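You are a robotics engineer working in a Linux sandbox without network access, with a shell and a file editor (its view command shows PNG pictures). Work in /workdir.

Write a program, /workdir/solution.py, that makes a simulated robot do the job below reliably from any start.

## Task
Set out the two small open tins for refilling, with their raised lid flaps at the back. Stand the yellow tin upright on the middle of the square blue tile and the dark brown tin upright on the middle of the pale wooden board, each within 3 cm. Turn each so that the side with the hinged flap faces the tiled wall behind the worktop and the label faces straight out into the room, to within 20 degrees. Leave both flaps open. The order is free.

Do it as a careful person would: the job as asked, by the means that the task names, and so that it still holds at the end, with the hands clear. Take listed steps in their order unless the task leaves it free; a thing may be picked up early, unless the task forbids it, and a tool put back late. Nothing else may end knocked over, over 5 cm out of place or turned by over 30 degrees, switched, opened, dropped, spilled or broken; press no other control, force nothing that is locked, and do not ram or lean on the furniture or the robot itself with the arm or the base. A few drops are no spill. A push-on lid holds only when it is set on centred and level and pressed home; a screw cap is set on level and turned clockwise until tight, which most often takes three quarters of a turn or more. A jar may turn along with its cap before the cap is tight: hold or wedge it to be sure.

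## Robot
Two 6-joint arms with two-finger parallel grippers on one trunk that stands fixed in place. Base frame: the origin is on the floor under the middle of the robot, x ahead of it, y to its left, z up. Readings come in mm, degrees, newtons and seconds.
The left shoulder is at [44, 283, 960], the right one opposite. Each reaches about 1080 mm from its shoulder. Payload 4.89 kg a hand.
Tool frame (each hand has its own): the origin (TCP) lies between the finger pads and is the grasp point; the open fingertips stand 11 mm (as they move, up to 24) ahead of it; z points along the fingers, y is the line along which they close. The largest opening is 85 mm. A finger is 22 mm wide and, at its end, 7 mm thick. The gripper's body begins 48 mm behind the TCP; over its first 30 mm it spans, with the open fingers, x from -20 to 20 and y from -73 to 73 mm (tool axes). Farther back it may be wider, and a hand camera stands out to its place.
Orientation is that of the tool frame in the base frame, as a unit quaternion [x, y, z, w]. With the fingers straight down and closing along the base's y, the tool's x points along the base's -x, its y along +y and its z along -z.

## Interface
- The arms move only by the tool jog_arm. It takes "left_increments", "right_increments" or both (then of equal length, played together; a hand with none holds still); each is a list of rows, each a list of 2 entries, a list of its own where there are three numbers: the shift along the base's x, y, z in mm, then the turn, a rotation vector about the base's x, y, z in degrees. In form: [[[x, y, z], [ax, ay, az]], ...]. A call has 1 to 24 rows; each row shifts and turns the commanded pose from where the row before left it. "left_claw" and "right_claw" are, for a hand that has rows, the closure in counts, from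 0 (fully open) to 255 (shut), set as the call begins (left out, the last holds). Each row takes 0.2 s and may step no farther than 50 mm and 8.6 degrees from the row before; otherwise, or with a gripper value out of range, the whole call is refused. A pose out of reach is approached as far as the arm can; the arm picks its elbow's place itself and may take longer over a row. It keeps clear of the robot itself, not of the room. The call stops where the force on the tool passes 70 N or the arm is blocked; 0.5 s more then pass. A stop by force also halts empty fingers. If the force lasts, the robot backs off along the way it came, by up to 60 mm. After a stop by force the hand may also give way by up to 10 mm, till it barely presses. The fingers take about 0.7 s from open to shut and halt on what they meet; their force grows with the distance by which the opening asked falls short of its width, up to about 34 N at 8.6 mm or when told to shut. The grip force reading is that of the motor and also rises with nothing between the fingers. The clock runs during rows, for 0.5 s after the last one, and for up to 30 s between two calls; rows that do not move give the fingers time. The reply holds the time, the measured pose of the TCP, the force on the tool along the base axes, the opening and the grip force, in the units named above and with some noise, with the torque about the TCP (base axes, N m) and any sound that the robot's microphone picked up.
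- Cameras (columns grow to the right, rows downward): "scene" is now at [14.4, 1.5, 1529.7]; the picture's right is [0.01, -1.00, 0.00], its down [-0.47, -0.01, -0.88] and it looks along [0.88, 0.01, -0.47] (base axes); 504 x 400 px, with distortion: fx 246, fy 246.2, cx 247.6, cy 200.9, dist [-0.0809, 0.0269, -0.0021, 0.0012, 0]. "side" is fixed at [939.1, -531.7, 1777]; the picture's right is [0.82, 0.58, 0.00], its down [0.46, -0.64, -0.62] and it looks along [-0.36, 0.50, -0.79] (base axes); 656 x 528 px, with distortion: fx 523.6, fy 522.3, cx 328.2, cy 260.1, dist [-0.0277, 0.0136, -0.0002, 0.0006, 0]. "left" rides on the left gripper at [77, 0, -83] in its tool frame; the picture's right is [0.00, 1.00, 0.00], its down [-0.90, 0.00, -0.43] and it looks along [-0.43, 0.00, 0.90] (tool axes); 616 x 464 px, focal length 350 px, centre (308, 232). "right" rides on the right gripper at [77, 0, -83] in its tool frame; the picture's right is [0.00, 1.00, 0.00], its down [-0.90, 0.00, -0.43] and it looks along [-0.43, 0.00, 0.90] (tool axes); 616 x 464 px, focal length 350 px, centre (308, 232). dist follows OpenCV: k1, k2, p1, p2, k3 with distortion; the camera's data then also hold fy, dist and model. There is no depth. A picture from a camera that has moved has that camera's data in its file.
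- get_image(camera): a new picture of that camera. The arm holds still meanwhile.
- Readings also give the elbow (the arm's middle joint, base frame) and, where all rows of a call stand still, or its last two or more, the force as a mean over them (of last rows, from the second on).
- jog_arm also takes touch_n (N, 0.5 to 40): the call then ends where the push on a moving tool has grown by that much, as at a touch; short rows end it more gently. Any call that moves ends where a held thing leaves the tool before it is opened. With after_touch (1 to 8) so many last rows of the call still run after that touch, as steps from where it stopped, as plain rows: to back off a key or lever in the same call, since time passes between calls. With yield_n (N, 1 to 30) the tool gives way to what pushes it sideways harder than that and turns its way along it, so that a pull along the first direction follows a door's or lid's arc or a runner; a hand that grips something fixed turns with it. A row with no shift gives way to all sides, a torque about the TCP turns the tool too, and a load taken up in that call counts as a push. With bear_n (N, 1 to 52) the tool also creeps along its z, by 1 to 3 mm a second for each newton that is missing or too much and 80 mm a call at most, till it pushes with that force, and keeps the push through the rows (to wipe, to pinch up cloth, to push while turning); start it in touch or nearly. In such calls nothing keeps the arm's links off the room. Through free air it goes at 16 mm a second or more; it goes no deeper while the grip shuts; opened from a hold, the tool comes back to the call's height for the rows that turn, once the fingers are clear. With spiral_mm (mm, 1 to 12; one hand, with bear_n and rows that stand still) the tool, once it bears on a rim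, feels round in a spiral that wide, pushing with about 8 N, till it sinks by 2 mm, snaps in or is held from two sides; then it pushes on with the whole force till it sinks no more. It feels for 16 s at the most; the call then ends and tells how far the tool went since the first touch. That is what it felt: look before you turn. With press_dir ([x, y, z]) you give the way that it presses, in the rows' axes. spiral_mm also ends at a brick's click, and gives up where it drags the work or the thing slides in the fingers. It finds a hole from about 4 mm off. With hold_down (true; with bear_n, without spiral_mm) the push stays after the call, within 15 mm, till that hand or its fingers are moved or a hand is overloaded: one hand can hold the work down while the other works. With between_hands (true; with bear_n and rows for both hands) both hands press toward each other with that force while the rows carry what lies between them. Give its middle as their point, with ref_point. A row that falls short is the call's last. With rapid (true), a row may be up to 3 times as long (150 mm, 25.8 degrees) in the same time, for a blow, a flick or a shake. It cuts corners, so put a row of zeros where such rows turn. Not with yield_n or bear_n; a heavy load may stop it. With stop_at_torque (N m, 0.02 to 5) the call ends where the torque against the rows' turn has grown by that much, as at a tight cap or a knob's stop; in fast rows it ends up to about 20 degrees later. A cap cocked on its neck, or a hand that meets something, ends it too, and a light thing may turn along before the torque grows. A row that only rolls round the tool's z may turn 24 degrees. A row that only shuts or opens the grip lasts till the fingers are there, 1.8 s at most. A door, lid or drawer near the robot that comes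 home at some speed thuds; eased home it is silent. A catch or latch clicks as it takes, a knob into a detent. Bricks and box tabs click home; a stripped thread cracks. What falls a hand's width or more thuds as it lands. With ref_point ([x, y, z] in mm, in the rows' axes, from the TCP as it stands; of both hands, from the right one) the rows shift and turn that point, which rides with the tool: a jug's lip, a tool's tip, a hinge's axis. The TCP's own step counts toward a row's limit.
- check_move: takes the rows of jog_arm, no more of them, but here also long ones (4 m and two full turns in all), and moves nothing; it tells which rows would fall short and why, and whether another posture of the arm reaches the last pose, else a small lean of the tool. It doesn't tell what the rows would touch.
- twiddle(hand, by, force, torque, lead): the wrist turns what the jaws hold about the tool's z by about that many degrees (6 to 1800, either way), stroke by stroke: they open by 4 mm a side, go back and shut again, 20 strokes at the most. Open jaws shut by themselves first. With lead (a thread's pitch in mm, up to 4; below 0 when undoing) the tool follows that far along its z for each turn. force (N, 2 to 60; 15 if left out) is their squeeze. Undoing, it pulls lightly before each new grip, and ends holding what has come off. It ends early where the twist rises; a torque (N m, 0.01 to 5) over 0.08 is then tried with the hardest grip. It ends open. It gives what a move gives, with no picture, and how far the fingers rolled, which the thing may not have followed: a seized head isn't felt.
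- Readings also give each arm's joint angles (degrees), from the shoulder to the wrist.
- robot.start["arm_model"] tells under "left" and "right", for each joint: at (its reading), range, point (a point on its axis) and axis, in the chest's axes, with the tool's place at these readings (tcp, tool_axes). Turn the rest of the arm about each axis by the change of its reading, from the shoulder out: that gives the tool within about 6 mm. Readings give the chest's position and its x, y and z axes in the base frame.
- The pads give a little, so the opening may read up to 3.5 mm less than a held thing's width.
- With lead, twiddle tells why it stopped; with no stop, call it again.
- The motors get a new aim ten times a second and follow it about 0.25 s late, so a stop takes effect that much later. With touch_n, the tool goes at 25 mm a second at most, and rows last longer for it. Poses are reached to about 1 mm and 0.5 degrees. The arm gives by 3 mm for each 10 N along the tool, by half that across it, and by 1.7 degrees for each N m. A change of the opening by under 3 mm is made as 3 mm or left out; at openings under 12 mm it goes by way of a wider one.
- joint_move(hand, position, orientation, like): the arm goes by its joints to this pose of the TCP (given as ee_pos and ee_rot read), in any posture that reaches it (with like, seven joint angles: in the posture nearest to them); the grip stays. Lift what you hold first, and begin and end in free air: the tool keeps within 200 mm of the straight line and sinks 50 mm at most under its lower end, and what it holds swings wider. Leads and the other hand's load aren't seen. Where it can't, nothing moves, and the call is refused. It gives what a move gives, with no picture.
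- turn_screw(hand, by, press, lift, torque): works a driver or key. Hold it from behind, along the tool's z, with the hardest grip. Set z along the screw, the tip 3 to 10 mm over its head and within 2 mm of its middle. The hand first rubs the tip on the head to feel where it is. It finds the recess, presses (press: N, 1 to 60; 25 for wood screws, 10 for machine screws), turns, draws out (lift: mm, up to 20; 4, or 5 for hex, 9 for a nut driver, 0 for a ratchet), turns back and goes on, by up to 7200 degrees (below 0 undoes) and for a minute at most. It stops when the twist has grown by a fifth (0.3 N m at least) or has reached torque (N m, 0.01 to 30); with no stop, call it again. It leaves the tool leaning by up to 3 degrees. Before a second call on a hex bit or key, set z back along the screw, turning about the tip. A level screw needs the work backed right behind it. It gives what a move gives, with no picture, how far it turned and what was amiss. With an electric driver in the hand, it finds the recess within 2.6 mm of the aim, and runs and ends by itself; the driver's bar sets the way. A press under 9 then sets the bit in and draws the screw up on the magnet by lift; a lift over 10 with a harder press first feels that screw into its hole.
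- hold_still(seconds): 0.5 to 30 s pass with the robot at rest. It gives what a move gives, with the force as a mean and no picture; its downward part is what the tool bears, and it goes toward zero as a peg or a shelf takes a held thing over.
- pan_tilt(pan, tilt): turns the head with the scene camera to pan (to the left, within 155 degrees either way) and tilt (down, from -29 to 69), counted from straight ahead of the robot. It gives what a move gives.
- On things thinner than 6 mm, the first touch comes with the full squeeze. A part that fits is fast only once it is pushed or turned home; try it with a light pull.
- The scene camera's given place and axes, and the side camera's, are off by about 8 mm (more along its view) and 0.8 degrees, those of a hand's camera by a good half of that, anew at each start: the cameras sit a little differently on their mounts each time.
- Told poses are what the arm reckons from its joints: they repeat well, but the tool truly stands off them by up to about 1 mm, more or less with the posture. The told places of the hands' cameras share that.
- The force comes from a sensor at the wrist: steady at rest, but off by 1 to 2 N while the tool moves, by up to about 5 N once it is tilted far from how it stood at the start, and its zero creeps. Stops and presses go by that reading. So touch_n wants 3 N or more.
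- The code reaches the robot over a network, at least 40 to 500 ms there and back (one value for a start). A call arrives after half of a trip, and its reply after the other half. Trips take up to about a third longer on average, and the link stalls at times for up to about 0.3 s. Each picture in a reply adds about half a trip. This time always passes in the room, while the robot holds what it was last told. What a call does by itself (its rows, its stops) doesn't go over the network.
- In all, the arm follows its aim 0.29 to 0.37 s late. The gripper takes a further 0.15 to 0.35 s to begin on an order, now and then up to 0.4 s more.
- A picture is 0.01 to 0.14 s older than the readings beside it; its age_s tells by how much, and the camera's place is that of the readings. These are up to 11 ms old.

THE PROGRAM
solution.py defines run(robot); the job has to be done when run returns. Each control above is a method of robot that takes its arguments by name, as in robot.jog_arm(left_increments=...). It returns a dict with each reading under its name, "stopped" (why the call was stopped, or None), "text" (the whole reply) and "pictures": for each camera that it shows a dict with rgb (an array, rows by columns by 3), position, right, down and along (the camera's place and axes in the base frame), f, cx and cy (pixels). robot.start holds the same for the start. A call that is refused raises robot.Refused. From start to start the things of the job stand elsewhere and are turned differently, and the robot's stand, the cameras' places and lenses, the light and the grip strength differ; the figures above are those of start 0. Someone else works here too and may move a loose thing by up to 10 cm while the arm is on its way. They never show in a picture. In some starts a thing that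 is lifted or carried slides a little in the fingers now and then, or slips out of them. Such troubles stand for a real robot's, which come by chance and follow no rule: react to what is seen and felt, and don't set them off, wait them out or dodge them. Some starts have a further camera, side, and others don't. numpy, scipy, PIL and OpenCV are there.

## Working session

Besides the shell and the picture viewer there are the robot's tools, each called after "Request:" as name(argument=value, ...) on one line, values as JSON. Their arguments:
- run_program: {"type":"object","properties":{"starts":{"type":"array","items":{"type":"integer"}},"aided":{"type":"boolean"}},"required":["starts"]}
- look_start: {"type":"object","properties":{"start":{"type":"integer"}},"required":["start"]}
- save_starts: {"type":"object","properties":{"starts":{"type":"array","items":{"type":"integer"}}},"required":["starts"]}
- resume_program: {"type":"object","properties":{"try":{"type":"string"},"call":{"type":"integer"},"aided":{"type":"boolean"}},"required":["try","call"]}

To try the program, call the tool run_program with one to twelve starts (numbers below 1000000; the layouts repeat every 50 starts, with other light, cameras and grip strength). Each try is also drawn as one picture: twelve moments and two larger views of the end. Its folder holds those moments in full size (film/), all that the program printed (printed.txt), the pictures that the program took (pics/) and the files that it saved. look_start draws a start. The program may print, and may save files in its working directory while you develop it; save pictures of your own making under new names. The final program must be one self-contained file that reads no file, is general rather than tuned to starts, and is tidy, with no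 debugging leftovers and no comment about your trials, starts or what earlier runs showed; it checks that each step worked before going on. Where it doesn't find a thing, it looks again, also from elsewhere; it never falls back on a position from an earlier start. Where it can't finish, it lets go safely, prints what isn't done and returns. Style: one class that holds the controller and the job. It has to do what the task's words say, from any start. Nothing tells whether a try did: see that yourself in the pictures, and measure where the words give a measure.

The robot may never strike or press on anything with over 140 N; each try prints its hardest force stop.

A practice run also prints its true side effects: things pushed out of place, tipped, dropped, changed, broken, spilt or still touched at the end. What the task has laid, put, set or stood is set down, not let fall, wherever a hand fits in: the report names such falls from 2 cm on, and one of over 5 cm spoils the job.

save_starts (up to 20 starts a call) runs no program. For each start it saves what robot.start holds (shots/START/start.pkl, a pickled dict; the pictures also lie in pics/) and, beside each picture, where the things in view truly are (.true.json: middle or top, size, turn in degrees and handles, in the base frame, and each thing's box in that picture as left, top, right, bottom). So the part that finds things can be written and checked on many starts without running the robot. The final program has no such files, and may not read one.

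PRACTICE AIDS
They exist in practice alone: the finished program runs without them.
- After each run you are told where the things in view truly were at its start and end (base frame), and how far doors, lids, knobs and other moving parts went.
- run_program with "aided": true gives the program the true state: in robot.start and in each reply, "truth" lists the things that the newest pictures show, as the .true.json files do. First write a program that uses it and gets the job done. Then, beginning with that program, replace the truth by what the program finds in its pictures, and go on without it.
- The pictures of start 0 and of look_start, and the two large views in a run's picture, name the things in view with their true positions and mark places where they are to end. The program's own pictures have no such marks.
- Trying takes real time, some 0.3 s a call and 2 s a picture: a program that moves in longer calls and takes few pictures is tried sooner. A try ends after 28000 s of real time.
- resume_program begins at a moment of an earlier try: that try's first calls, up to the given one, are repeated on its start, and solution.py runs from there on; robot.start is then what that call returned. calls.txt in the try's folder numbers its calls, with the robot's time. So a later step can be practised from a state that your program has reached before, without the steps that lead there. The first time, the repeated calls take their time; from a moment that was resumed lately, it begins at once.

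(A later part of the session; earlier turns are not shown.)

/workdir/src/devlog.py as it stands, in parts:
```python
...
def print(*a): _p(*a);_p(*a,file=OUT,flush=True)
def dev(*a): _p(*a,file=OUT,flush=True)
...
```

Request:
run_program(starts=[0,1,2,3,6,9,13,16,18,19,22,25])

```text
start 0: the program ran to its end; ended at 108 s after 60 calls; force stops 0; side effects: none; picture: runs/009_start0/film.png
truly, at the start (base frame, mm): kitchen caddy middle [752.0, 382.0, 955.0], turned -74.0 degrees; floured board middle [751.0, 70.0, 906.0], turned -11.0 degrees; kitchen caddy middle [734.0, -373.0, 955.0], turned 127.0 degrees; tile trivet middle [901.0, -153.0, 906.0], turned -6.0 degrees; kitchen caddy lid middle [686.0, -409.0, 1056.0], turned to 105.0 degrees (shut 0.0, open 105.0); kitchen caddy lid middle [809.0, 398.0, 1056.0], turned to 105.0 degrees (shut 0.0, open 105.0); capsule coffee machine brew lever middle [913.0, 311.0, 1123.0], turned to -24.0 degrees (shut -24.0, open 24.0); gas cooker oven lamp button middle [609.0, -555.0, 822.0], slid to -0.0 (shut 0.0, open 4.0); capsule coffee machine power button middle [921.0, 377.0, 1128.0], slid to -0.0 (shut 0.0, open 4.0)
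truly, at the end (base frame, mm): kitchen caddy middle [753.0, 70.0, 967.0], turned -90.0 degrees; floured board middle [751.0, 70.0, 906.0], turned -11.0 degrees; kitchen caddy middle [896.0, -166.0, 967.0], turned -90.0 degrees; tile trivet middle [901.0, -153.0, 906.0], turned -6.0 degrees; kitchen caddy lid middle [812.0, 70.0, 1068.0], turned to 105.0 degrees (shut 0.0, open 105.0); capsule coffee machine brew lever middle [913.0, 311.0, 1123.0], turned to -24.0 degrees (shut -24.0, open 24.0)
truly, parts that move: kitchen caddy lid turns from 0 (shut) to 105 (open) degrees: 105 at the start, 105 to 105 on the way, 105 at the end; kitchen caddy lid turns from 0 (shut) to 105 (open) degrees: 105 at the start, 105 to 105 on the way, 105 at the end; capsule coffee machine brew lever turns from -24 (shut) to 24 (open) degrees: -24 at the start, -24 to -24 on the way, -24 at the end; gas cooker oven lamp button slides from 0 (shut) to 4 (open) mm: -0 at the start, -0 to -0 on the way, -0 at the end; capsule coffee machine power button slides from 0 (shut) to 4 (open) mm: -0 at the start, -0 to -0 on the way, -0 at the end; microwave time dial turns from 0 (shut) to 330 (open) degrees: 0 at the start, 0 to 0 on the way, 0 at the end; capsule coffee machine lid turns from 0 (shut) to 80 (open) degrees: -0 at the start, -0 to -0 on the way, -0 at the end; microwave stop button slides from 0 (shut) to 2 (open) mm: -0 at the start, -0 to -0 on the way, -0 at the end
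Done: the yellow tin stands on the tile.
Done: the brown tin stands on the board.

start 1: the program ran to its end; ended at 141 s after 82 calls; force stops 0; side effects: none; picture: runs/009_start1/film.png
truly, at the start (base frame, mm): kitchen caddy middle [756.0, 375.0, 955.0], turned -167.0 degrees; floured board middle [860.0, 20.0, 906.0], turned 180.0 degrees; kitchen caddy middle [889.0, -444.0, 955.0], turned -91.0 degrees; tile trivet middle [920.0, -209.0, 906.0], turned 79.0 degrees; kitchen caddy lid middle [770.0, 317.0, 1056.0], turned to 105.0 degrees (shut 0.0, open 105.0); kitchen caddy lid middle [948.0, -445.0, 1056.0], turned to 105.0 degrees (shut 0.0, open 105.0); gas cooker oven lamp button middle [659.0, -555.0, 822.0], slid to -0.0 (shut 0.0, open 4.0)
truly, at the end (base frame, mm): kitchen caddy middle [854.0, 23.0, 967.0], turned -90.0 degrees; floured board middle [860.0, 20.0, 906.0], turned 180.0 degrees; kitchen caddy middle [912.0, -215.0, 967.0], turned -90.0 degrees; tile trivet middle [920.0, -209.0, 906.0], turned 79.0 degrees
truly, parts that move: kitchen caddy lid turns from 0 (shut) to 105 (open) degrees: 105 at the start, 105 to 105 on the way, 105 at the end; kitchen caddy lid turns from 0 (shut) to 105 (open) degrees: 105 at the start, 105 to 105 on the way, 105 at the end; gas cooker oven lamp button slides from 0 (shut) to 4 (open) mm: -0 at the start, -0 to -0 on the way, -0 at the end; kitchen caddy lid turns from 0 (shut) to 105 (open) degrees: 105 at the start, 105 to 105 on the way, 105 at the end; capsule coffee machine power button slides from 0 (shut) to 4 (open) mm: -0 at the start, -0 to -0 on the way, -0 at the end; capsule coffee machine brew lever turns from -24 (shut) to 24 (open) degrees: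 -24 at the start, -24 to -24 on the way, -24 at the end; microwave time dial turns from 0 (shut) to 330 (open) degrees: 0 at the start, 0 to 0 on the way, 0 at the end; capsule coffee machine lid turns from 0 (shut) to 80 (open) degrees: -0 at the start, -0 to -0 on the way, -0 at the end
The hand did not meet the yellow tin where it was seen; looking again.
The yellow tin did not stay in the fingers; looking again.
Done: the yellow tin stands on the tile.
Done: the brown tin stands on the board.

start 2: the program ran to its end; ended at 99 s after 60 calls; force stops 0; side effects: none; picture: runs/009_start2/film.png
truly, at the start (base frame, mm): kitchen caddy middle [665.0, 400.0, 955.0], turned -43.0 degrees; floured board middle [788.0, 10.0, 906.0], turned -179.0 degrees; kitchen caddy middle [696.0, -380.0, 955.0], turned -172.0 degrees; tile trivet middle [886.0, -376.0, 906.0], turned 72.0 degrees; kitchen caddy lid middle [704.0, -439.0, 1056.0], turned to 105.0 degrees (shut 0.0, open 105.0); kitchen caddy lid middle [705.0, 443.0, 1056.0], turned to 105.0 degrees (shut 0.0, open 105.0); capsule coffee machine brew lever middle [863.0, 311.0, 1123.0], turned to -24.0 degrees (shut -24.0, open 24.0); gas cooker oven lamp button middle [559.0, -555.0, 822.0], slid to -0.0 (shut 0.0, open 4.0); capsule coffee machine lid middle [941.0, 345.0, 1187.0], turned to -0.0 degrees (shut 0.0, open 80.0); gas cooker large ring knob middle [552.0, -640.0, 834.0], turned to 0.0 degrees (shut 0.0, open 160.0)
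truly, at the end (base frame, mm): kitchen caddy middle [796.0, 12.0, 967.0], turned -90.0 degrees; floured board middle [788.0, 10.0, 906.0], turned -179.0 degrees; kitchen caddy middle [890.0, -388.0, 967.0], turned -90.0 degrees; tile trivet middle [886.0, -376.0, 906.0], turned 72.0 degrees; capsule coffee machine brew lever middle [863.0, 311.0, 1123.0], turned to -24.0 degrees (shut -24.0, open 24.0); capsule coffee machine lid middle [941.0, 345.0, 1187.0], turned to -0.0 degrees (shut 0.0, open 80.0)
truly, parts that move: kitchen caddy lid turns from 0 (shut) to 105 (open) degrees: 105 at the start, 105 to 105 on the way, 105 at the end; kitchen caddy lid turns from 0 (shut) to 105 (open) degrees: 105 at the start, 105 to 105 on the way, 105 at the end; capsule coffee machine brew lever turns from -24 (shut) to 24 (open) degrees: -24 at the start, -24 to -24 on the way, -24 at the end; gas cooker oven lamp button slides from 0 (shut) to 4 (open) mm: -0 at the start, -0 to -0 on the way, -0 at the end; capsule coffee machine lid turns from 0 (shut) to 80 (open) degrees: -0 at the start, -0 to -0 on the way, -0 at the end; gas cooker large ring knob turns from 0 (shut) to 160 (open) degrees: 0 at the start, 0 to 0 on the way, 0 at the end; capsule coffee machine power button slides from 0 (shut) to 4 (open) mm: -0 at the start, -0 to -0 on the way, -0 at the end; microwave time dial turns from 0 (shut) to 330 (open) degrees: 0 at the start, 0 to 0 on the way, 0 at the end
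Done: the yellow tin stands on the tile.
Done: the brown tin stands on the board.

start 3: the program ran to its end; ended at 139 s after 87 calls; force stops 0; side effects: none; picture: runs/009_start3/film.png
truly, at the start (base frame, mm): kitchen caddy middle [752.0, 276.0, 955.0], turned 22.0 degrees; floured board middle [810.0, 20.0, 906.0], turned 180.0 degrees; kitchen caddy middle [909.0, -391.0, 955.0], turned 96.0 degrees; tile trivet middle [751.0, -205.0, 906.0], turned 137.0 degrees; kitchen caddy lid middle [850.0, -397.0, 1056.0], turned to 105.0 degrees (shut 0.0, open 105.0); kitchen caddy lid middle [730.0, 331.0, 1056.0], turned to 105.0 degrees (shut 0.0, open 105.0); gas cooker oven lamp button middle [609.0, -555.0, 822.0], slid to -0.0 (shut 0.0, open 4.0); gas cooker large ring knob middle [602.0, -640.0, 834.0], turned to 0.0 degrees (shut 0.0, open 160.0)
truly, at the end (base frame, mm): kitchen caddy middle [806.0, 20.0, 967.0], turned -90.0 degrees; floured board middle [810.0, 20.0, 906.0], turned 180.0 degrees; kitchen caddy middle [750.0, -206.0, 967.0], turned -90.0 degrees; tile trivet middle [751.0, -205.0, 906.0], turned 137.0 degrees; kitchen caddy lid middle [809.0, -207.0, 1068.0], turned to 104.9 degrees (shut 0.0, open 105.0); capsule coffee machine brew lever middle [913.0, 311.0, 1123.0], turned to -24.0 degrees (shut -24.0, open 24.0)
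truly, parts that move: kitchen caddy lid turns from 0 (shut) to 105 (open) degrees: 105 at the start, 105 to 105 on the way, 105 at the end; kitchen caddy lid turns from 0 (shut) to 105 (open) degrees: 105 at the start, 105 to 105 on the way, 105 at the end; gas cooker oven lamp button slides from 0 (shut) to 4 (open) mm: -0 at the start, -0 to -0 on the way, -0 at the end; gas cooker large ring knob turns from 0 (shut) to 160 (open) degrees: 0 at the start, 0 to 0 on the way, 0 at the end; capsule coffee machine brew lever turns from -24 (shut) to 24 (open) degrees: -24 at the start, -24 to -24 on the way, -24 at the end; capsule coffee machine power button slides from 0 (shut) to 4 (open) mm: -0 at the start, -0 to -0 on the way, -0 at the end; capsule coffee machine lid turns from 0 (shut) to 80 (open) degrees: -0 at the start, -0 to -0 on the way, -0 at the end; microwave time dial turns from 0 (shut) to 330 (open) degrees: 0 at the start, 0 to 0 on the way, 0 at the end
The hand did not meet the brown tin where it was seen; looking again.
Done: the yellow tin stands on the tile.
Done: the brown tin stands on the board.

start 6: the program ran to its end; ended at 144 s after 84 calls; force stops 0; side effects: none; picture: runs/009_start6/film.png
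truly, at the start (base frame, mm): kitchen caddy middle [768.0, 343.0, 955.0], turned 84.0 degrees; floured board middle [860.0, 20.0, 906.0], turned 180.0 degrees; kitchen caddy middle [784.0, -438.0, 955.0], turned -78.0 degrees; tile trivet middle [996.0, -282.0, 906.0], turned 115.0 degrees; kitchen caddy lid middle [709.0, 349.0, 1056.0], turned to 105.0 degrees (shut 0.0, open 105.0); kitchen caddy lid middle [842.0, -426.0, 1056.0], turned to 105.0 degrees (shut 0.0, open 105.0)
truly, at the end (base frame, mm): kitchen caddy middle [858.0, 28.0, 967.0], turned -90.0 degrees; floured board middle [860.0, 20.0, 906.0], turned 180.0 degrees; kitchen caddy middle [993.0, -290.0, 967.0], turned -90.0 degrees; tile trivet middle [996.0, -282.0, 906.0], turned 115.0 degrees
truly, parts that move: kitchen caddy lid turns from 0 (shut) to 105 (open) degrees: 105 at the start, 105 to 105 on the way, 105 at the end; kitchen caddy lid turns from 0 (shut) to 105 (open) degrees: 105 at the start, 105 to 105 on the way, 105 at the end; capsule coffee machine brew lever turns from -24 (shut) to 24 (open) degrees: -24 at the start, -24 to -24 on the way, -24 at the end; capsule coffee machine power button slides from 0 (shut) to 4 (open) mm: -0 at the start, -0 to -0 on the way, -0 at the end; microwave time dial turns from 0 (shut) to 330 (open) degrees: 0 at the start, 0 to 0 on the way, 0 at the end; capsule coffee machine lid turns from 0 (shut) to 80 (open) degrees: -0 at the start, -0 to -0 on the way, -0 at the end; kitchen caddy lid turns from 0 (shut) to 105 (open) degrees: 105 at the start, 105 to 105 on the way, 105 at the end; gas cooker oven lamp button slides from 0 (shut) to 4 (open) mm: -0 at the start, -0 to -0 on the way, -0 at the end
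The hand did not meet the yellow tin where it was seen; looking again.
The brown tin did not stay in the fingers; looking again.
Done: the yellow tin stands on the tile.
Done: the brown tin stands on the board.

start 9: the program ran to its end; ended at 143 s after 86 calls; force stops 0; side effects: none; picture: runs/009_start9/film.png
truly, at the start (base frame, mm): kitchen caddy middle [745.0, 215.0, 955.0], turned -105.0 degrees; floured board middle [860.0, -30.0, 906.0], turned -180.0 degrees; kitchen caddy middle [897.0, -455.0, 955.0], turned 85.0 degrees; tile trivet middle [778.0, -245.0, 906.0], turned 105.0 degrees; kitchen caddy lid middle [802.0, 199.0, 1056.0], turned to 105.0 degrees (shut 0.0, open 105.0); kitchen caddy lid middle [838.0, -450.0, 1056.0], turned to 105.0 degrees (shut 0.0, open 105.0); capsule coffee machine brew lever middle [963.0, 261.0, 1123.0], turned to -24.0 degrees (shut -24.0, open 24.0)
truly, at the end (base frame, mm): kitchen caddy middle [854.0, -34.0, 967.0], turned -90.0 degrees; floured board middle [860.0, -30.0, 906.0], turned -180.0 degrees; kitchen caddy middle [772.0, -248.0, 967.0], turned -90.0 degrees; tile trivet middle [778.0, -245.0, 906.0], turned 105.0 degrees; kitchen caddy lid middle [831.0, -248.0, 1068.0], turned to 105.0 degrees (shut 0.0, open 105.0)
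truly, parts that move: kitchen caddy lid turns from 0 (shut) to 105 (open) degrees: 105 at the start, 105 to 105 on the way, 105 at the end; kitchen caddy lid turns from 0 (shut) to 105 (open) degrees: 105 at the start, 105 to 105 on the way, 105 at the end; capsule coffee machine brew lever turns from -24 (shut) to 24 (open) degrees: -24 at the start, -24 to -24 on the way, -24 at the end; capsule coffee machine power button slides from 0 (shut) to 4 (open) mm: -0 at the start, -0 to -0 on the way, -0 at the end; capsule coffee machine lid turns from 0 (shut) to 80 (open) degrees: -0 at the start, -0 to -0 on the way, -0 at the end; kitchen caddy lid turns from 0 (shut) to 105 (open) degrees: 105 at the start, 105 to 105 on the way, 105 at the end; kitchen caddy lid turns from 0 (shut) to 105 (open) degrees: 105 at the start, 105 to 105 on the way, 105 at the end; kitchen caddy lid turns from 0 (shut) to 105 (open) degrees: 104.8 at the start, 104.8 to 104.8 on the way, 104.8 at the end
The hand did not meet the brown tin where it was seen; looking again.
Done: the yellow tin stands on the tile.
Done: the brown tin stands on the board.

start 13: the program ran to its end; ended at 300 s after 160 calls; force stops 0; side effects: caddy tipped; picture: runs/009_start13/film.png
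truly, at the start (base frame, mm): kitchen caddy middle [794.0, 411.0, 955.0], turned -47.0 degrees; floured board middle [860.0, 20.0, 906.0], turned 180.0 degrees; kitchen caddy middle [848.0, -399.0, 955.0], turned 178.0 degrees; tile trivet middle [966.0, -209.0, 906.0], turned -81.0 degrees; kitchen caddy lid middle [846.0, -459.0, 1056.0], turned to 105.0 degrees (shut 0.0, open 105.0)
truly, at the end (base frame, mm): kitchen caddy middle [861.0, 19.0, 967.0], turned -88.0 degrees; floured board middle [860.0, 19.0, 906.0], turned 180.0 degrees; kitchen caddy middle [872.0, -212.0, 953.0], turned -84.0 degrees; tile trivet middle [971.0, -209.0, 906.0], turned -84.0 degrees
truly, parts that move: kitchen caddy lid turns from 0 (shut) to 105 (open) degrees: 105 at the start, 102.5 to 105 on the way, 102.6 at the end; kitchen caddy lid turns from 0 (shut) to 105 (open) degrees: 105 at the start, 105 to 105 on the way, 105 at the end; capsule coffee machine power button slides from 0 (shut) to 4 (open) mm: -0 at the start, -0 to -0 on the way, -0 at the end; capsule coffee machine brew lever turns from -24 (shut) to 24 (open) degrees: -24 at the start, -24 to -24 on the way, -24 at the end; microwave time dial turns from 0 (shut) to 330 (open) degrees: 0 at the start, 0 to 0 on the way, 0 at the end; capsule coffee machine lid turns from 0 (shut) to 80 (open) degrees: -0 at the start, -0 to -0 on the way, -0 at the end; microwave start button slides from 0 (shut) to 2 (open) mm: -0 at the start, -0 to -0 on the way, -0 at the end; kitchen caddy lid turns from 0 (shut) to 105 (open) degrees: 105 at the start, 105 to 105 on the way, 105 at the end
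The hand did not meet the yellow tin where it was seen; looking again.
The yellow tin did not stay in the fingers; looking again.
The brown tin did not stay in the fingers; looking again.
Not done: the yellow tin on the tile; it or its place was not found.
Done: the brown tin stands on the board.

start 16: the program ran to its end; ended at 140 s after 87 calls; force stops 0; side effects: none; picture: runs/009_start16/film.png
truly, at the start (base frame, mm): kitchen caddy middle [766.0, 193.0, 955.0], turned 122.0 degrees; floured board middle [824.0, -16.0, 906.0], turned -179.0 degrees; kitchen caddy middle [751.0, -383.0, 955.0], turned -131.0 degrees; tile trivet middle [958.0, -338.0, 906.0], turned -131.0 degrees; kitchen caddy lid middle [796.0, -422.0, 1056.0], turned to 105.0 degrees (shut 0.0, open 105.0)
truly, at the end (base frame, mm): kitchen caddy middle [820.0, -13.0, 967.0], turned -90.0 degrees; floured board middle [824.0, -16.0, 906.0], turned -179.0 degrees; kitchen caddy middle [952.0, -341.0, 967.0], turned -90.0 degrees; tile trivet middle [958.0, -338.0, 906.0], turned -131.0 degrees
truly, parts that move: kitchen caddy lid turns from 0 (shut) to 105 (open) degrees: 105 at the start, 105 to 105 on the way, 105 at the end; kitchen caddy lid turns from 0 (shut) to 105 (open) degrees: 105 at the start, 105 to 105 on the way, 105 at the end; kitchen caddy lid turns from 0 (shut) to 105 (open) degrees: 105 at the start, 105 to 105 on the way, 105 at the end; capsule coffee machine brew lever turns from -24 (shut) to 24 (open) degrees: -24 at the start, -24 to -24 on the way, -24 at the end; capsule coffee machine power button slides from 0 (shut) to 4 (open) mm: -0 at the start, -0 to -0 on the way, -0 at the end; capsule coffee machine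 lid turns from 0 (shut) to 80 (open) degrees: -0 at the start, -0 to -0 on the way, -0 at the end; kitchen caddy lid turns from 0 (shut) to 105 (open) degrees: 105 at the start, 105 to 105 on the way, 105 at the end; gas cooker oven lamp button slides from 0 (shut) to 4 (open) mm: -0 at the start, -0 to -0 on the way, -0 at the end
The hand did not meet the yellow tin where it was seen; looking again.
Done: the yellow tin stands on the tile.
Done: the brown tin stands on the board.

start 18: the program ran to its end; ended at 263 s after 153 calls; force stops 0; side effects: none; picture: runs/009_start18/film.png
truly, at the start (base frame, mm): kitchen caddy middle [689.0, 325.0, 955.0], turned -106.0 degrees; floured board middle [810.0, 20.0, 906.0], turned 180.0 degrees; kitchen caddy middle [911.0, -242.0, 955.0], turned 94.0 degrees; tile trivet middle [727.0, -213.0, 906.0], turned -175.0 degrees; kitchen caddy lid middle [746.0, 308.0, 1056.0], turned to 105.0 degrees (shut 0.0, open 105.0); kitchen caddy lid middle [852.0, -247.0, 1056.0], turned to 105.0 degrees (shut 0.0, open 105.0); capsule coffee machine brew lever middle [913.0, 311.0, 1123.0], turned to -24.0 degrees (shut -24.0, open 24.0); capsule coffee machine power button middle [921.0, 377.0, 1128.0], slid to -0.0 (shut 0.0, open 4.0)
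truly, at the end (base frame, mm): kitchen caddy middle [808.0, 19.0, 967.0], turned -90.0 degrees; floured board middle [810.0, 20.0, 906.0], turned 180.0 degrees; kitchen caddy middle [726.0, -217.0, 967.0], turned -90.0 degrees; tile trivet middle [727.0, -213.0, 906.0], turned -175.0 degrees; kitchen caddy lid middle [781.0, -217.0, 1069.0], turned to 99.3 degrees (shut 0.0, open 105.0); capsule coffee machine brew lever middle [913.0, 311.0, 1123.0], turned to -24.0 degrees (shut -24.0, open 24.0)
truly, parts that move: kitchen caddy lid turns from 0 (shut) to 105 (open) degrees: 105 at the start, 105 to 105 on the way, 105 at the end; kitchen caddy lid turns from 0 (shut) to 105 (open) degrees: 105 at the start, 105 to 105 on the way, 105 at the end; capsule coffee machine brew lever turns from -24 (shut) to 24 (open) degrees: -24 at the start, -24 to -24 on the way, -24 at the end; capsule coffee machine power button slides from 0 (shut) to 4 (open) mm: -0 at the start, -0 to -0 on the way, -0 at the end; microwave time dial turns from 0 (shut) to 330 (open) degrees: 0 at the start, 0 to 0 on the way, 0 at the end; capsule coffee machine lid turns from 0 (shut) to 80 (open) degrees: -0 at the start, -0 to -0 on the way, -0 at the end; kitchen caddy lid turns from 0 (shut) to 105 (open) degrees: 105 at the start, 105 to 105 on the way, 105 at the end; kitchen caddy lid turns from 0 (shut) to 105 (open) degrees: 105 at the start, 104.7 to 105 on the way, 104.7 at the end
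The yellow tin did not stay in the fingers; looking again.
The hand did not meet the brown tin where it was seen; looking again.
The brown tin did not stay in the fingers; looking again.
The brown tin did not stay in the fingers; looking again.
The brown tin did not stay in the fingers; looking again.
Done: the yellow tin stands on the tile.
Done: the brown tin stands on the board.

start 19: the program ran to its end; ended at 112 s after 59 calls; force stops 0; side effects: none; picture: runs/009_start19/film.png
truly, at the start (base frame, mm): kitchen caddy middle [809.0, 231.0, 955.0], turned -26.0 degrees; floured board middle [860.0, 20.0, 906.0], turned 180.0 degrees; kitchen caddy middle [947.0, -378.0, 955.0], turned -142.0 degrees; tile trivet middle [961.0, -197.0, 906.0], turned 162.0 degrees; kitchen caddy lid middle [835.0, 284.0, 1056.0], turned to 105.0 degrees (shut 0.0, open 105.0)
truly, at the end (base frame, mm): kitchen caddy middle [863.0, 18.0, 967.0], turned -90.0 degrees; floured board middle [860.0, 20.0, 906.0], turned 180.0 degrees; kitchen caddy middle [958.0, -201.0, 967.0], turned -90.0 degrees; tile trivet middle [961.0, -197.0, 906.0], turned 162.0 degrees
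truly, parts that move: kitchen caddy lid turns from 0 (shut) to 105 (open) degrees: 105 at the start, 105 to 105 on the way, 105 at the end; capsule coffee machine brew lever turns from -24 (shut) to 24 (open) degrees: -24 at the start, -24 to -24 on the way, -24 at the end; capsule coffee machine power button slides from 0 (shut) to 4 (open) mm: -0 at the start, -0 to -0 on the way, -0 at the end; capsule coffee machine lid turns from 0 (shut) to 80 (open) degrees: -0 at the start, -0 to -0 on the way, -0 at the end; microwave time dial turns from 0 (shut) to 330 (open) degrees: 0 at the start, 0 to 0 on the way, 0 at the end; kitchen caddy lid turns from 0 (shut) to 105 (open) degrees: 105 at the start, 105 to 105 on the way, 105 at the end; gas cooker oven lamp button slides from 0 (shut) to 4 (open) mm: -0 at the start, -0 to -0 on the way, -0 at the end; gas cooker large ring knob turns from 0 (shut) to 160 (open) degrees: -0 at the start, -0 to -0 on the way, -0 at the end
Done: the yellow tin stands on the tile.
Done: the brown tin stands on the board.

start 22: the program ran to its end; ended at 129 s after 78 calls; force stops 0; side effects: none; picture: runs/009_start22/film.png
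truly, at the start (base frame, mm): kitchen caddy middle [778.0, 397.0, 955.0], turned -112.0 degrees; floured board middle [806.0, 44.0, 906.0], turned -58.0 degrees; kitchen caddy middle [969.0, -372.0, 955.0], turned 101.0 degrees; tile trivet middle [800.0, -259.0, 906.0], turned 100.0 degrees
truly, at the end (base frame, mm): kitchen caddy middle [803.0, 43.0, 967.0], turned -90.0 degrees; floured board middle [806.0, 44.0, 906.0], turned -58.0 degrees; kitchen caddy middle [802.0, -267.0, 967.0], turned -90.0 degrees; tile trivet middle [800.0, -259.0, 906.0], turned 100.0 degrees; kitchen caddy lid middle [860.0, -267.0, 1068.0], turned to 103.7 degrees (shut 0.0, open 105.0); kitchen caddy lid middle [862.0, 43.0, 1068.0], turned to 105.0 degrees (shut 0.0, open 105.0)
truly, parts that move: kitchen caddy lid turns from 0 (shut) to 105 (open) degrees: 105 at the start, 105 to 105 on the way, 105 at the end; capsule coffee machine power button slides from 0 (shut) to 4 (open) mm: -0 at the start, -0 to -0 on the way, -0 at the end; capsule coffee machine brew lever turns from -24 (shut) to 24 (open) degrees: -24 at the start, -24 to -24 on the way, -24 at the end; microwave time dial turns from 0 (shut) to 330 (open) degrees: 0 at the start, 0 to 0 on the way, 0 at the end; capsule coffee machine lid turns from 0 (shut) to 80 (open) degrees: -0 at the start, -0 to -0 on the way, -0 at the end; microwave start button slides from 0 (shut) to 2 (open) mm: -0 at the start, -0 to -0 on the way, -0 at the end; kitchen caddy lid turns from 0 (shut) to 105 (open) degrees: 105 at the start, 105 to 105 on the way, 105 at the end; gas cooker oven lamp button slides from 0 (shut) to 4 (open) mm: -0 at the start, -0 to -0 on the way, -0 at the end
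Done: the yellow tin stands on the tile.
Done: the brown tin stands on the board.

start 25: the program ran to its end; ended at 186 s after 97 calls; force stops 0; side effects: none; picture: runs/009_start25/film.png
truly, at the start (base frame, mm): kitchen caddy middle [761.0, 337.0, 955.0], turned 75.0 degrees; floured board middle [860.0, 20.0, 906.0], turned 180.0 degrees; kitchen caddy middle [838.0, -417.0, 955.0], turned 100.0 degrees; tile trivet middle [986.0, -185.0, 906.0], turned 175.0 degrees; kitchen caddy lid middle [779.0, -427.0, 1056.0], turned to 105.0 degrees (shut 0.0, open 105.0); kitchen caddy lid middle [704.0, 352.0, 1056.0], turned to 105.0 degrees (shut 0.0, open 105.0); gas cooker oven lamp button middle [659.0, -555.0, 822.0], slid to -0.0 (shut 0.0, open 4.0)
truly, at the end (base frame, mm): kitchen caddy middle [864.0, 18.0, 967.0], turned -90.0 degrees; floured board middle [860.0, 20.0, 906.0], turned 180.0 degrees; kitchen caddy middle [984.0, -183.0, 967.0], turned -89.0 degrees; tile trivet middle [986.0, -185.0, 906.0], turned 175.0 degrees
truly, parts that move: kitchen caddy lid turns from 0 (shut) to 105 (open) degrees: 105 at the start, 105 to 105 on the way, 105 at the end; kitchen caddy lid turns from 0 (shut) to 105 (open) degrees: 105 at the start, 105 to 105 on the way, 105 at the end; gas cooker oven lamp button slides from 0 (shut) to 4 (open) mm: -0 at the start, -0 to -0 on the way, -0 at the end; capsule coffee machine brew lever turns from -24 (shut) to 24 (open) degrees: -24 at the start, -24 to -24 on the way, -24 at the end; capsule coffee machine power button slides from 0 (shut) to 4 (open) mm: -0 at the start, -0 to -0 on the way, -0 at the end; microwave time dial turns from 0 (shut) to 330 (open) degrees: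 0 at the start, 0 to 0 on the way, 0 at the end; capsule coffee machine lid turns from 0 (shut) to 80 (open) degrees: -0 at the start, -0 to -0 on the way, -0 at the end; gas cooker large ring knob turns from 0 (shut) to 160 (open) degrees: 0 at the start, 0 to 0 on the way, 0 at the end
The brown tin did not stay in the fingers; looking again.
Done: the yellow tin stands on the tile.
Done: the brown tin stands on the board.
```

View /workdir/runs/009_start13/film.png

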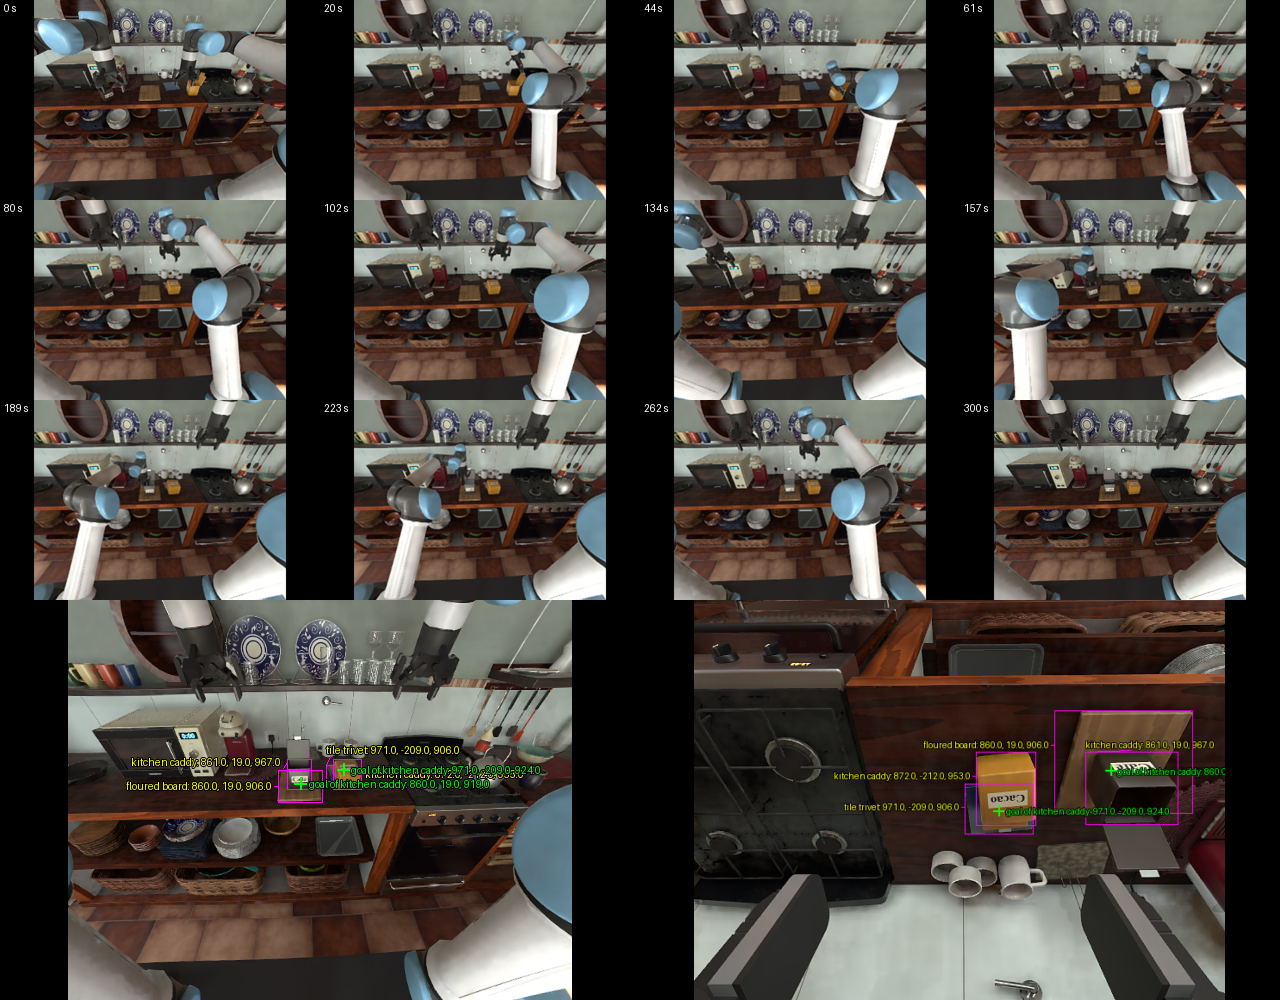

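```bash
cd /workdir && cut -c1-210 runs/009_start13/dev.txt | head -90; ls runs/009_start13 runs/009_start13/film
```

```text
    jog_arm right 6 {'right_claw': 0} t 2.0 [579.7, -299.6, 1380.4] F [0.1, -0.3, -0.5] w 85.3 
    jog_arm left 6 {'left_claw': 0} t 4.1 [579.4, 200.7, 1380.0] F [-0.2, -1.1, -0.4] w 85.3 
    pic 0
      fit worktop front 1 1953 [690. 140. 900.   0.] None s 0.94 m 0.54 w 0.94
      fit brown tin 1 64350 [792. 410. 906.  43.] 15.0 s 0.89 m 0.25 w 0.89
    jog_arm left 7 {} t 7.3 [662.5, 410.4, 1260.5] F [0.0, -1.5, -0.1] w 85.3 
    pic 1
      fit brown tin 2 64350 [794. 410. 906.  44.] 15.0 s 0.84 m 0.31 w 0.79
      fit board 2 70200 [866.  21. 900.   0.] None s 1.01 m 0.27 w 0.90
      fit brown tin 2 1 [797. 412. 900.  42.] 15.0 s 0.84 m 0.84 w 0.79
    jog_arm left 7 {'left_claw': 0} t 10.9 [579.4, 199.0, 1379.5] F [0.1, -1.0, -0.7] w 85.3 
    jog_arm right 1 {'right_claw': 0} t 12.0 [579.7, -299.7, 1380.3] F [-0.2, -0.8, 0.0] w 85.3 
    pic 2
      fit worktop front 1 1953 [ 686. -196.  900.    0.] None s 0.96 m 0.60 w 0.96
      fit yellow tin 1 64350 [ 852. -404.  906.  -92.] 15.0 s 0.83 m 0.13 w 0.83
    jog_arm right 6 {} t 14.8 [721.7, -404.3, 1260.1] F [-0.3, -0.7, -0.2] w 85.3 
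    pic 3
      fit yellow tin 2 64350 [ 849. -403.  906.  -92.] 15.0 s 0.80 m 0.17 w 0.76
      fit tile 2 35100 [ 973. -203.  900.    9.] None s 0.91 m 0.49 w 0.90
      fit yellow tin 2 1 [ 852. -404.  900.  -93.] 15.0 s 0.76 m 0.76 w 0.70
CHECK yellow tin it stands 234 mm from the middle and is turned by 93 degrees [ 851.86 -403.64  900.    -92.59] [ 973.12 -203.45  900.      8.7 ] 15.0
PLAN yellow tin (19, array([  6., -52.,  98.]), array([ 0.5 ,  0.  , -0.87]), array([ 973., -203.,  912.,    0.]))
    jog_arm right 17 {'right_claw': 135} t 20.3 [800.2, -407.7, 1164.7] F [-0.1, 1.1, 0.6] w 40.0 
    jog_arm right 5 {} t 22.2 [799.6, -407.1, 1046.4] F [0.1, 1.3, 0.8] w 40.0 
    pic 4
      fit yellow tin 1 9801 [ 783. -407.  900.  -88.] 15.0 s 0.44 m 0.13 w 0.44
The hand did not meet the yellow tin where it was seen; looking again.
    jog_arm right 5 {} t 24.6 [800.1, -407.7, 1164.4] F [0.0, 0.9, 0.3] w 40.0 
    jog_arm right 16 {'right_claw': 0} t 28.7 [579.4, -300.1, 1380.4] F [0.5, -0.7, -0.5] w 85.3 
    pic 5
      fit worktop front 1 1953 [ 686. -206.  900.    0.] None s 0.92 m 0.56 w 0.92
      fit yellow tin 1 64350 [ 772. -417.  906.  -82.] 15.0 s 0.80 m 0.11 w 0.80
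    jog_arm right 5 {} t 31.7 [642.3, -417.8, 1260.1] F [0.0, 0.1, -0.1] w 85.3 
    pic 6
      fit yellow tin 2 64350 [ 772. -417.  906.  -81.] 15.0 s 0.79 m 0.13 w 0.77
      fit tile 2 35100 [ 976. -203.  900.    9.] None s 0.90 m 0.42 w 0.90
      fit yellow tin 2 1 [ 776. -418.  900.  -80.] 15.0 s 0.76 m 0.76 w 0.74
CHECK yellow tin it stands 293 mm from the middle and is turned by 80 degrees [ 775.6  -417.8   900.    -79.92] [ 975.54 -203.31  900.      9.28] 15.0
PLAN yellow tin (18, array([  6., -52.,  98.]), array([ 0.5 ,  0.  , -0.87]), array([ 976., -203.,  912.,    0.]))
    jog_arm right 15 {'right_claw': 135} t 37.2 [726.2, -432.0, 1165.7] F [0.5, 0.8, 0.1] w 40.5 
    jog_arm right 5 {} t 39.1 [725.9, -432.3, 1046.2] F [0.7, 1.1, 0.6] w 40.5 
    pic 7
      fit yellow tin 1 9801 [ 773. -411.  900.  -82.] 15.0 s 0.40 m 0.01 w 0.40
    jog_arm right 1 {} t 40.8 [722.4, -424.1, 1046.2] F [0.5, 0.6, 0.2] w 40.5 
    jog_arm right 5 {'touch_n': 5} t 43.6 [723.2, -423.2, 997.6] F [0.2, 1.2, 1.3] w 40.5 
    hold_still right 0 {'seconds': 0.6} t 45.0 [723.2, -423.2, 997.7] F [0.14, 1.1, 1.05] w 40.5 
    jog_arm right 3 {'right_claw': 255} t 47.1 [723.2, -423.3, 997.6] F [0.21, 1.03, 1.05] w 2.7 
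    jog_arm right 4 {} t 48.8 [723.2, -423.6, 1042.5] F [0.8, 1.2, -1.6] w 3.2 
    hold_still right 0 {'seconds': 0.6} t 50.1 [723.0, -423.6, 1042.4] F [-0.05, 0.9, -0.34] w 3.2 
PICK_UP True
    jog_arm right 24 {} t 56.0 [957.1, -248.2, 1042.0] F [-0.2, -0.9, -1.1] w 3.2 
    jog_arm right 1 {} t 57.5 [979.6, -247.4, 1041.9] F [0.4, -0.6, -0.4] w 0.0 STOP stopped in row 1 (right hand): the held thing left the tool; the commanded pose is now the measured one
The yellow tin did not stay in the fingers; looking again.
    jog_arm right 3 {'right_claw': 135} t 59.6 [979.5, -247.4, 1041.5] F [0.29, -0.74, -0.26] w 40.0 
    jog_arm right 2 {} t 60.9 [979.6, -247.3, 1058.3] F [0.5, -1.1, -0.9] w 40.0 
    pic 8
      fit yellow tin 1 9801 [ 862. -217.  912.    9.] 15.0 s 0.13 m 0.02 w 0.13
    jog_arm right 5 {} t 63.3 [979.7, -247.5, 1164.4] F [0.5, -0.8, -0.6] w 40.0 
    jog_arm right 12 {'right_claw': 0} t 67.5 [580.7, -300.1, 1381.1] F [-0.3, -0.1, -0.2] w 85.3 
    pic 9
      fit worktop front 1 1953 [ 686. -192.  900.    0.] None s 0.95 m 0.59 w 0.95
      fit yellow tin 1 64350 [ 871. -212.  906. -175.] 15.0 s 0.58 m 0.02 w 0.58
    jog_arm right 6 {} t 70.5 [741.9, -212.2, 1258.9] F [0.4, -0.4, 0.1] w 85.3 
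    pic 10
      fit yellow tin 2 64350 [ 870. -212.  906. -174.] 15.0 s 0.53 m 0.00 w 0.47
    jog_arm right 7 {} t 74.6 [761.8, -287.0, 1261.5] F [0.2, -0.1, -0.2] w 85.3 
    pic 11
      fit yellow tin 2 64350 [ 869. -214.  906. -172.] 15.0 s 0.46 m 0.08 w 0.45
    jog_arm right 14 {} t 79.3 [763.7, -139.5, 1260.1] F [0.4, -1.1, -0.2] w 85.3 
    pic 12
      fit yellow tin 2 64350 [ 870. -214.  906. -174.] 15.0 s 0.45 m 0.08 w 0.45
      fit tile 2 35100 [ 983. -207.  900.    6.] None s 0.31 m 0.14 w 0.27
    jog_arm right 7 {'right_claw': 0} t 82.8 [539.4, -110.6, 1379.4] F [0.1, -0.9, -0.4] w 85.3 
    pic 13
      fit worktop front 1 1953 [687. -68. 900.   0.] None s 0.96 m 0.50 w 0.96
      fit yellow tin 1 64350 [ 876. -215.  906. -175.] 15.0 s 0.50 m 0.05 w 0.50
    jog_arm right 7 {} t 86.0 [745.8, -214.2, 1260.1] F [-0.3, -1.0, 0.1] w 85.3 
    pic 14
      fit yellow tin 2 64350 [ 872. -214.  906. -174.] 15.0 s 0.48 m 0.05 w 0.45
    jog_arm right 8 {} t 89.5 [765.2, -289.0, 1259.4] F [0.1, -0.3, -0.1] w 85.3 
    pic 15
      fit yellow tin 2 64350 [ 870. -216.  906. -171.] 15.0 s 0.44 m 0.05 w 0.44
    jog_arm right 14 {} t 94.2 [764.4, -141.0, 1259.9] F [0.5, 0.1, 0.5] w 85.3 
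    pic 16
      fit yellow tin 2 64350 [ 871. -210.  906. -172.] 15.0 s 0.44 m 0.07 w 0.43
    jog_arm right 12 {'right_claw': 0} t 98.5 [540.1, -490.0, 1380.1] F [0.4, -0.2, -0.4] w 85.3 
    pic 17
      fit worktop front 1 1953 [ 688. -322.  900.    1.] None s 0.75 m 0.30 w 0.75
      fit yellow tin 1 64350 [ 884. -196.  906.  -77.] 15.0 s 0.46 m 0.04 w 0.46
    jog_arm right 10 {} t 102.2 [753.7, -196.3, 1259.5] F [0.0, -1.2, -0.6] w 85.3 
runs/009_start13:
calls.txt
dev.txt
film
film.png
log.pkl
pics
printed.txt
solution.py

runs/009_start13/film:
00_0s.png
01_20s.png
02_44s.png
03_61s.png
04_80s.png
05_102s.png
06_134s.png
07_157s.png
08_189s.png
09_223s.png
10_262s.png
11_300s.png
```

```bash
cd /workdir && cat > loads.py <<'E'
import sys,re,glob
for f in sorted(sum([glob.glob(f'runs/{r}_*/dev.txt') for r in sys.argv[1:]],[])):
    L=open(f).read().split('\n')
    out=[]
    for i,l in enumerate(L):
        if l.startswith('PICK_UP'):
            hs=[x for x in L[max(0,i-4):i] if 'hold_still' in x]
            fz=[float(re.search(r'F \[.*?, .*?, (.*?)\]',x).group(1)) for x in hs]
            w=[re.search(r' w (\S+)',x).group(1) for x in hs]
            nxt=[x for x in L[i+1:i+4] if 'left the tool' in x]
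            out.append('%s d=%s w=%s %s'%(l[8:9],'%.2f'%(fz[0]-fz[1]) if len(fz)==2 else '-',w[-1] if w else '','SLIP' if nxt else ''))
    print(f[5:-8],' | '.join(out))
E
python loads.py 008 009; sed -n 1,45p runs/009_start13/calls.txt | cut -c1-170
```

```text
008_start20 T d=3.32 w=2.9  | T d=2.75 w=2.9 
008_start24 T d=3.55 w=2.9  | T d=2.85 w=3.2 
009_start0 T d=3.01 w=3.0  | T d=2.51 w=3.0 
009_start1 F d=- w=40.0  | T d=2.70 w=2.9  | T d=2.73 w=3.2 
009_start13 T d=1.39 w=3.2 SLIP | T d=2.53 w=2.7 SLIP | T d=2.97 w=2.7  | T d=2.98 w=2.7 
009_start16 T d=2.83 w=2.8  | T d=2.54 w=3.1  | T d=2.41 w=2.8 
009_start18 T d=2.42 w=8.0  | F d=-0.04 w=2.8  | T d=2.64 w=3.2  | T d=3.28 w=3.2 SLIP | F d=- w=40.8  | T d=2.65 w=2.8 SLIP | T d=3.05 w=2.8 
009_start19 T d=2.46 w=3.2  | T d=3.06 w=2.9 
009_start2 T d=2.96 w=2.8  | T d=3.23 w=2.8 
009_start22 T d=2.38 w=7.9  | T d=3.00 w=2.9  | T d=2.60 w=2.9 
009_start25 T d=3.16 w=2.9  | T d=3.98 w=2.9  | T d=2.89 w=2.9 SLIP | T d=3.19 w=2.9 
009_start3 T d=3.08 w=8.1  | T d=2.95 w=2.9  | T d=3.25 w=2.9 
009_start6 T d=2.39 w=3.2  | T d=3.01 w=2.8 SLIP | T d=2.87 w=2.8 
009_start9 T d=2.86 w=8.0  | T d=2.96 w=2.8  | T d=2.20 w=2.8 
1 2.0 s jog_arm
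2 4.1 s jog_arm
3 4.4 s get_image
4 7.3 s jog_arm
5 7.5 s get_image
6 10.9 s jog_arm
7 12.0 s jog_arm
8 12.2 s get_image
9 14.8 s jog_arm
10 15.1 s get_image
11 20.3 s jog_arm
12 22.2 s jog_arm
13 22.5 s get_image
14 24.6 s jog_arm
15 28.7 s jog_arm
16 29.2 s get_image
17 31.7 s jog_arm
18 32.0 s get_image
19 37.2 s jog_arm
20 39.1 s jog_arm
21 39.4 s get_image
22 40.8 s jog_arm
23 43.6 s jog_arm
24 45.0 s hold_still
25 47.1 s jog_arm
26 48.8 s jog_arm
27 50.1 s hold_still
28 56.0 s jog_arm
29 57.5 s jog_arm
30 59.6 s jog_arm
31 60.9 s jog_arm
32 61.1 s get_image
33 63.3 s jog_arm
34 67.5 s jog_arm
35 67.7 s get_image
36 70.5 s jog_arm
37 70.7 s get_image
38 74.6 s jog_arm
39 74.9 s get_image
40 79.3 s jog_arm
41 79.6 s get_image
42 82.8 s jog_arm
43 83.1 s get_image
44 86.0 s jog_arm
45 86.2 s get_image
```

View /workdir/runs/009_start13/film/03_61s.png

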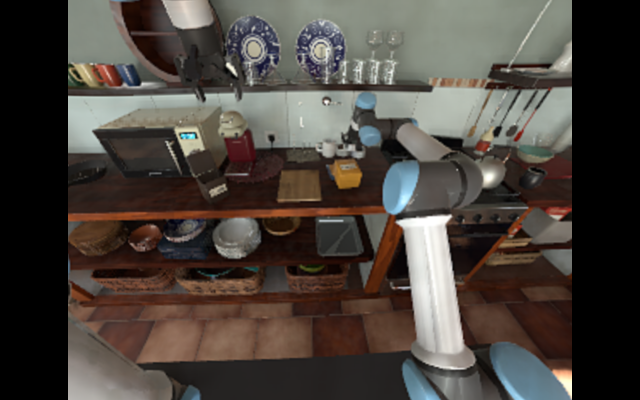

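```bash
cd /workdir && cat > solution.py <<'E'
import numpy as np
from PIL import Image
def tr(r):
    return [(x['name'],x['centre'],x['yaw'],x['tilt']) for x in r.get('truth') or [] if 'caddy' in x['name'] and x['centre'][1]<0]
def run(robot):
    s=robot.start
    print({k:v for k,v in s.items() if k.startswith('right')})
    for c in ('right','scene'):
        r=robot.get_image(camera=c); print(c,tr(r))
    r=robot.hold_still(seconds=1); print(r['text'])
E
```

```text
(no output)
```

Request:
resume_program(try="runs/009_start13", call=27, aided=true)

```text
start 13: the program crashed; ended at 51 s after 1 calls; force stops 0; side effects: caddy is still touched; picture: runs/010_start13/film.png
truly, at the start (base frame, mm): kitchen caddy middle [794.0, 411.0, 955.0], turned -47.0 degrees; floured board middle [860.0, 20.0, 906.0], turned 180.0 degrees; kitchen caddy middle [848.0, -399.0, 955.0], turned 178.0 degrees; tile trivet middle [966.0, -209.0, 906.0], turned -81.0 degrees; kitchen caddy lid middle [846.0, -459.0, 1056.0], turned to 105.0 degrees (shut 0.0, open 105.0)
truly, at the end (base frame, mm): kitchen caddy middle [794.0, 411.0, 955.0], turned -47.0 degrees; floured board middle [860.0, 20.0, 906.0], turned 180.0 degrees; kitchen caddy middle [768.0, -420.0, 960.0], turned -173.0 degrees; tile trivet middle [966.0, -209.0, 906.0], turned -81.0 degrees; kitchen caddy lid middle [786.0, -478.0, 1060.0], turned to 105.0 degrees (shut 0.0, open 105.0); gas cooker large ring knob middle [652.0, -640.0, 834.0], turned to -0.0 degrees (shut 0.0, open 160.0); gas cooker second ring knob middle [652.0, -732.0, 834.0], turned to 0.0 degrees (shut 0.0, open 160.0)
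truly, parts that move: kitchen caddy lid turns from 0 (shut) to 105 (open) degrees: 105 at the start, 105 to 105 on the way, 105 at the end; kitchen caddy lid turns from 0 (shut) to 105 (open) degrees: 105 at the start, 105 to 105 on the way, 105 at the end; capsule coffee machine power button slides from 0 (shut) to 4 (open) mm: -0 at the start, -0 to -0 on the way, -0 at the end; capsule coffee machine brew lever turns from -24 (shut) to 24 (open) degrees: -24 at the start, -24 to -24 on the way, -24 at the end; microwave time dial turns from 0 (shut) to 330 (open) degrees: 0 at the start, 0 to 0 on the way, 0 at the end; capsule coffee machine lid turns from 0 (shut) to 80 (open) degrees: -0 at the start, -0 to -0 on the way, -0 at the end; microwave start button slides from 0 (shut) to 2 (open) mm: -0 at the start, -0 to -0 on the way, -0 at the end; kitchen caddy lid turns from 0 (shut) to 105 (open) degrees: 105 at the start, 105 to 105 on the way, 105 at the end
{'right_ee_pos': [722.9, -423.6, 1042.5], 'right_ee_rot': [0.637, 0.726, -0.172, 0.196], 'right_wrist_force': [-0.5, 0.7, 0.0], 'right_mean force': [-0.05, 0.9, -0.34], 'right_torque': [-0.04, 0.06, 0.02], 'right_grip_width': 3.2, 'right_grasp_force': 23.8, 'right_joint angles': [-1.5, 23.2, 0.0, 82.8, 111.2, 119.7, 79.6], 'right_elbow': [227.0, -417.1, 1351.2]}
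Traceback (most recent call last):
  File "solution.py", line 9, in run
    r=robot.get_image(camera=c); print(c,tr(r))
                                         ~~^^^
  File "solution.py", line 4, in tr
    return [(x['name'],x['centre'],x['yaw'],x['tilt']) for x in r.get('truth') or [] if 'caddy' in x['name'] and x['centre'][1]<0]
                                   ~^^^^^^^
KeyError: 'yaw'
```

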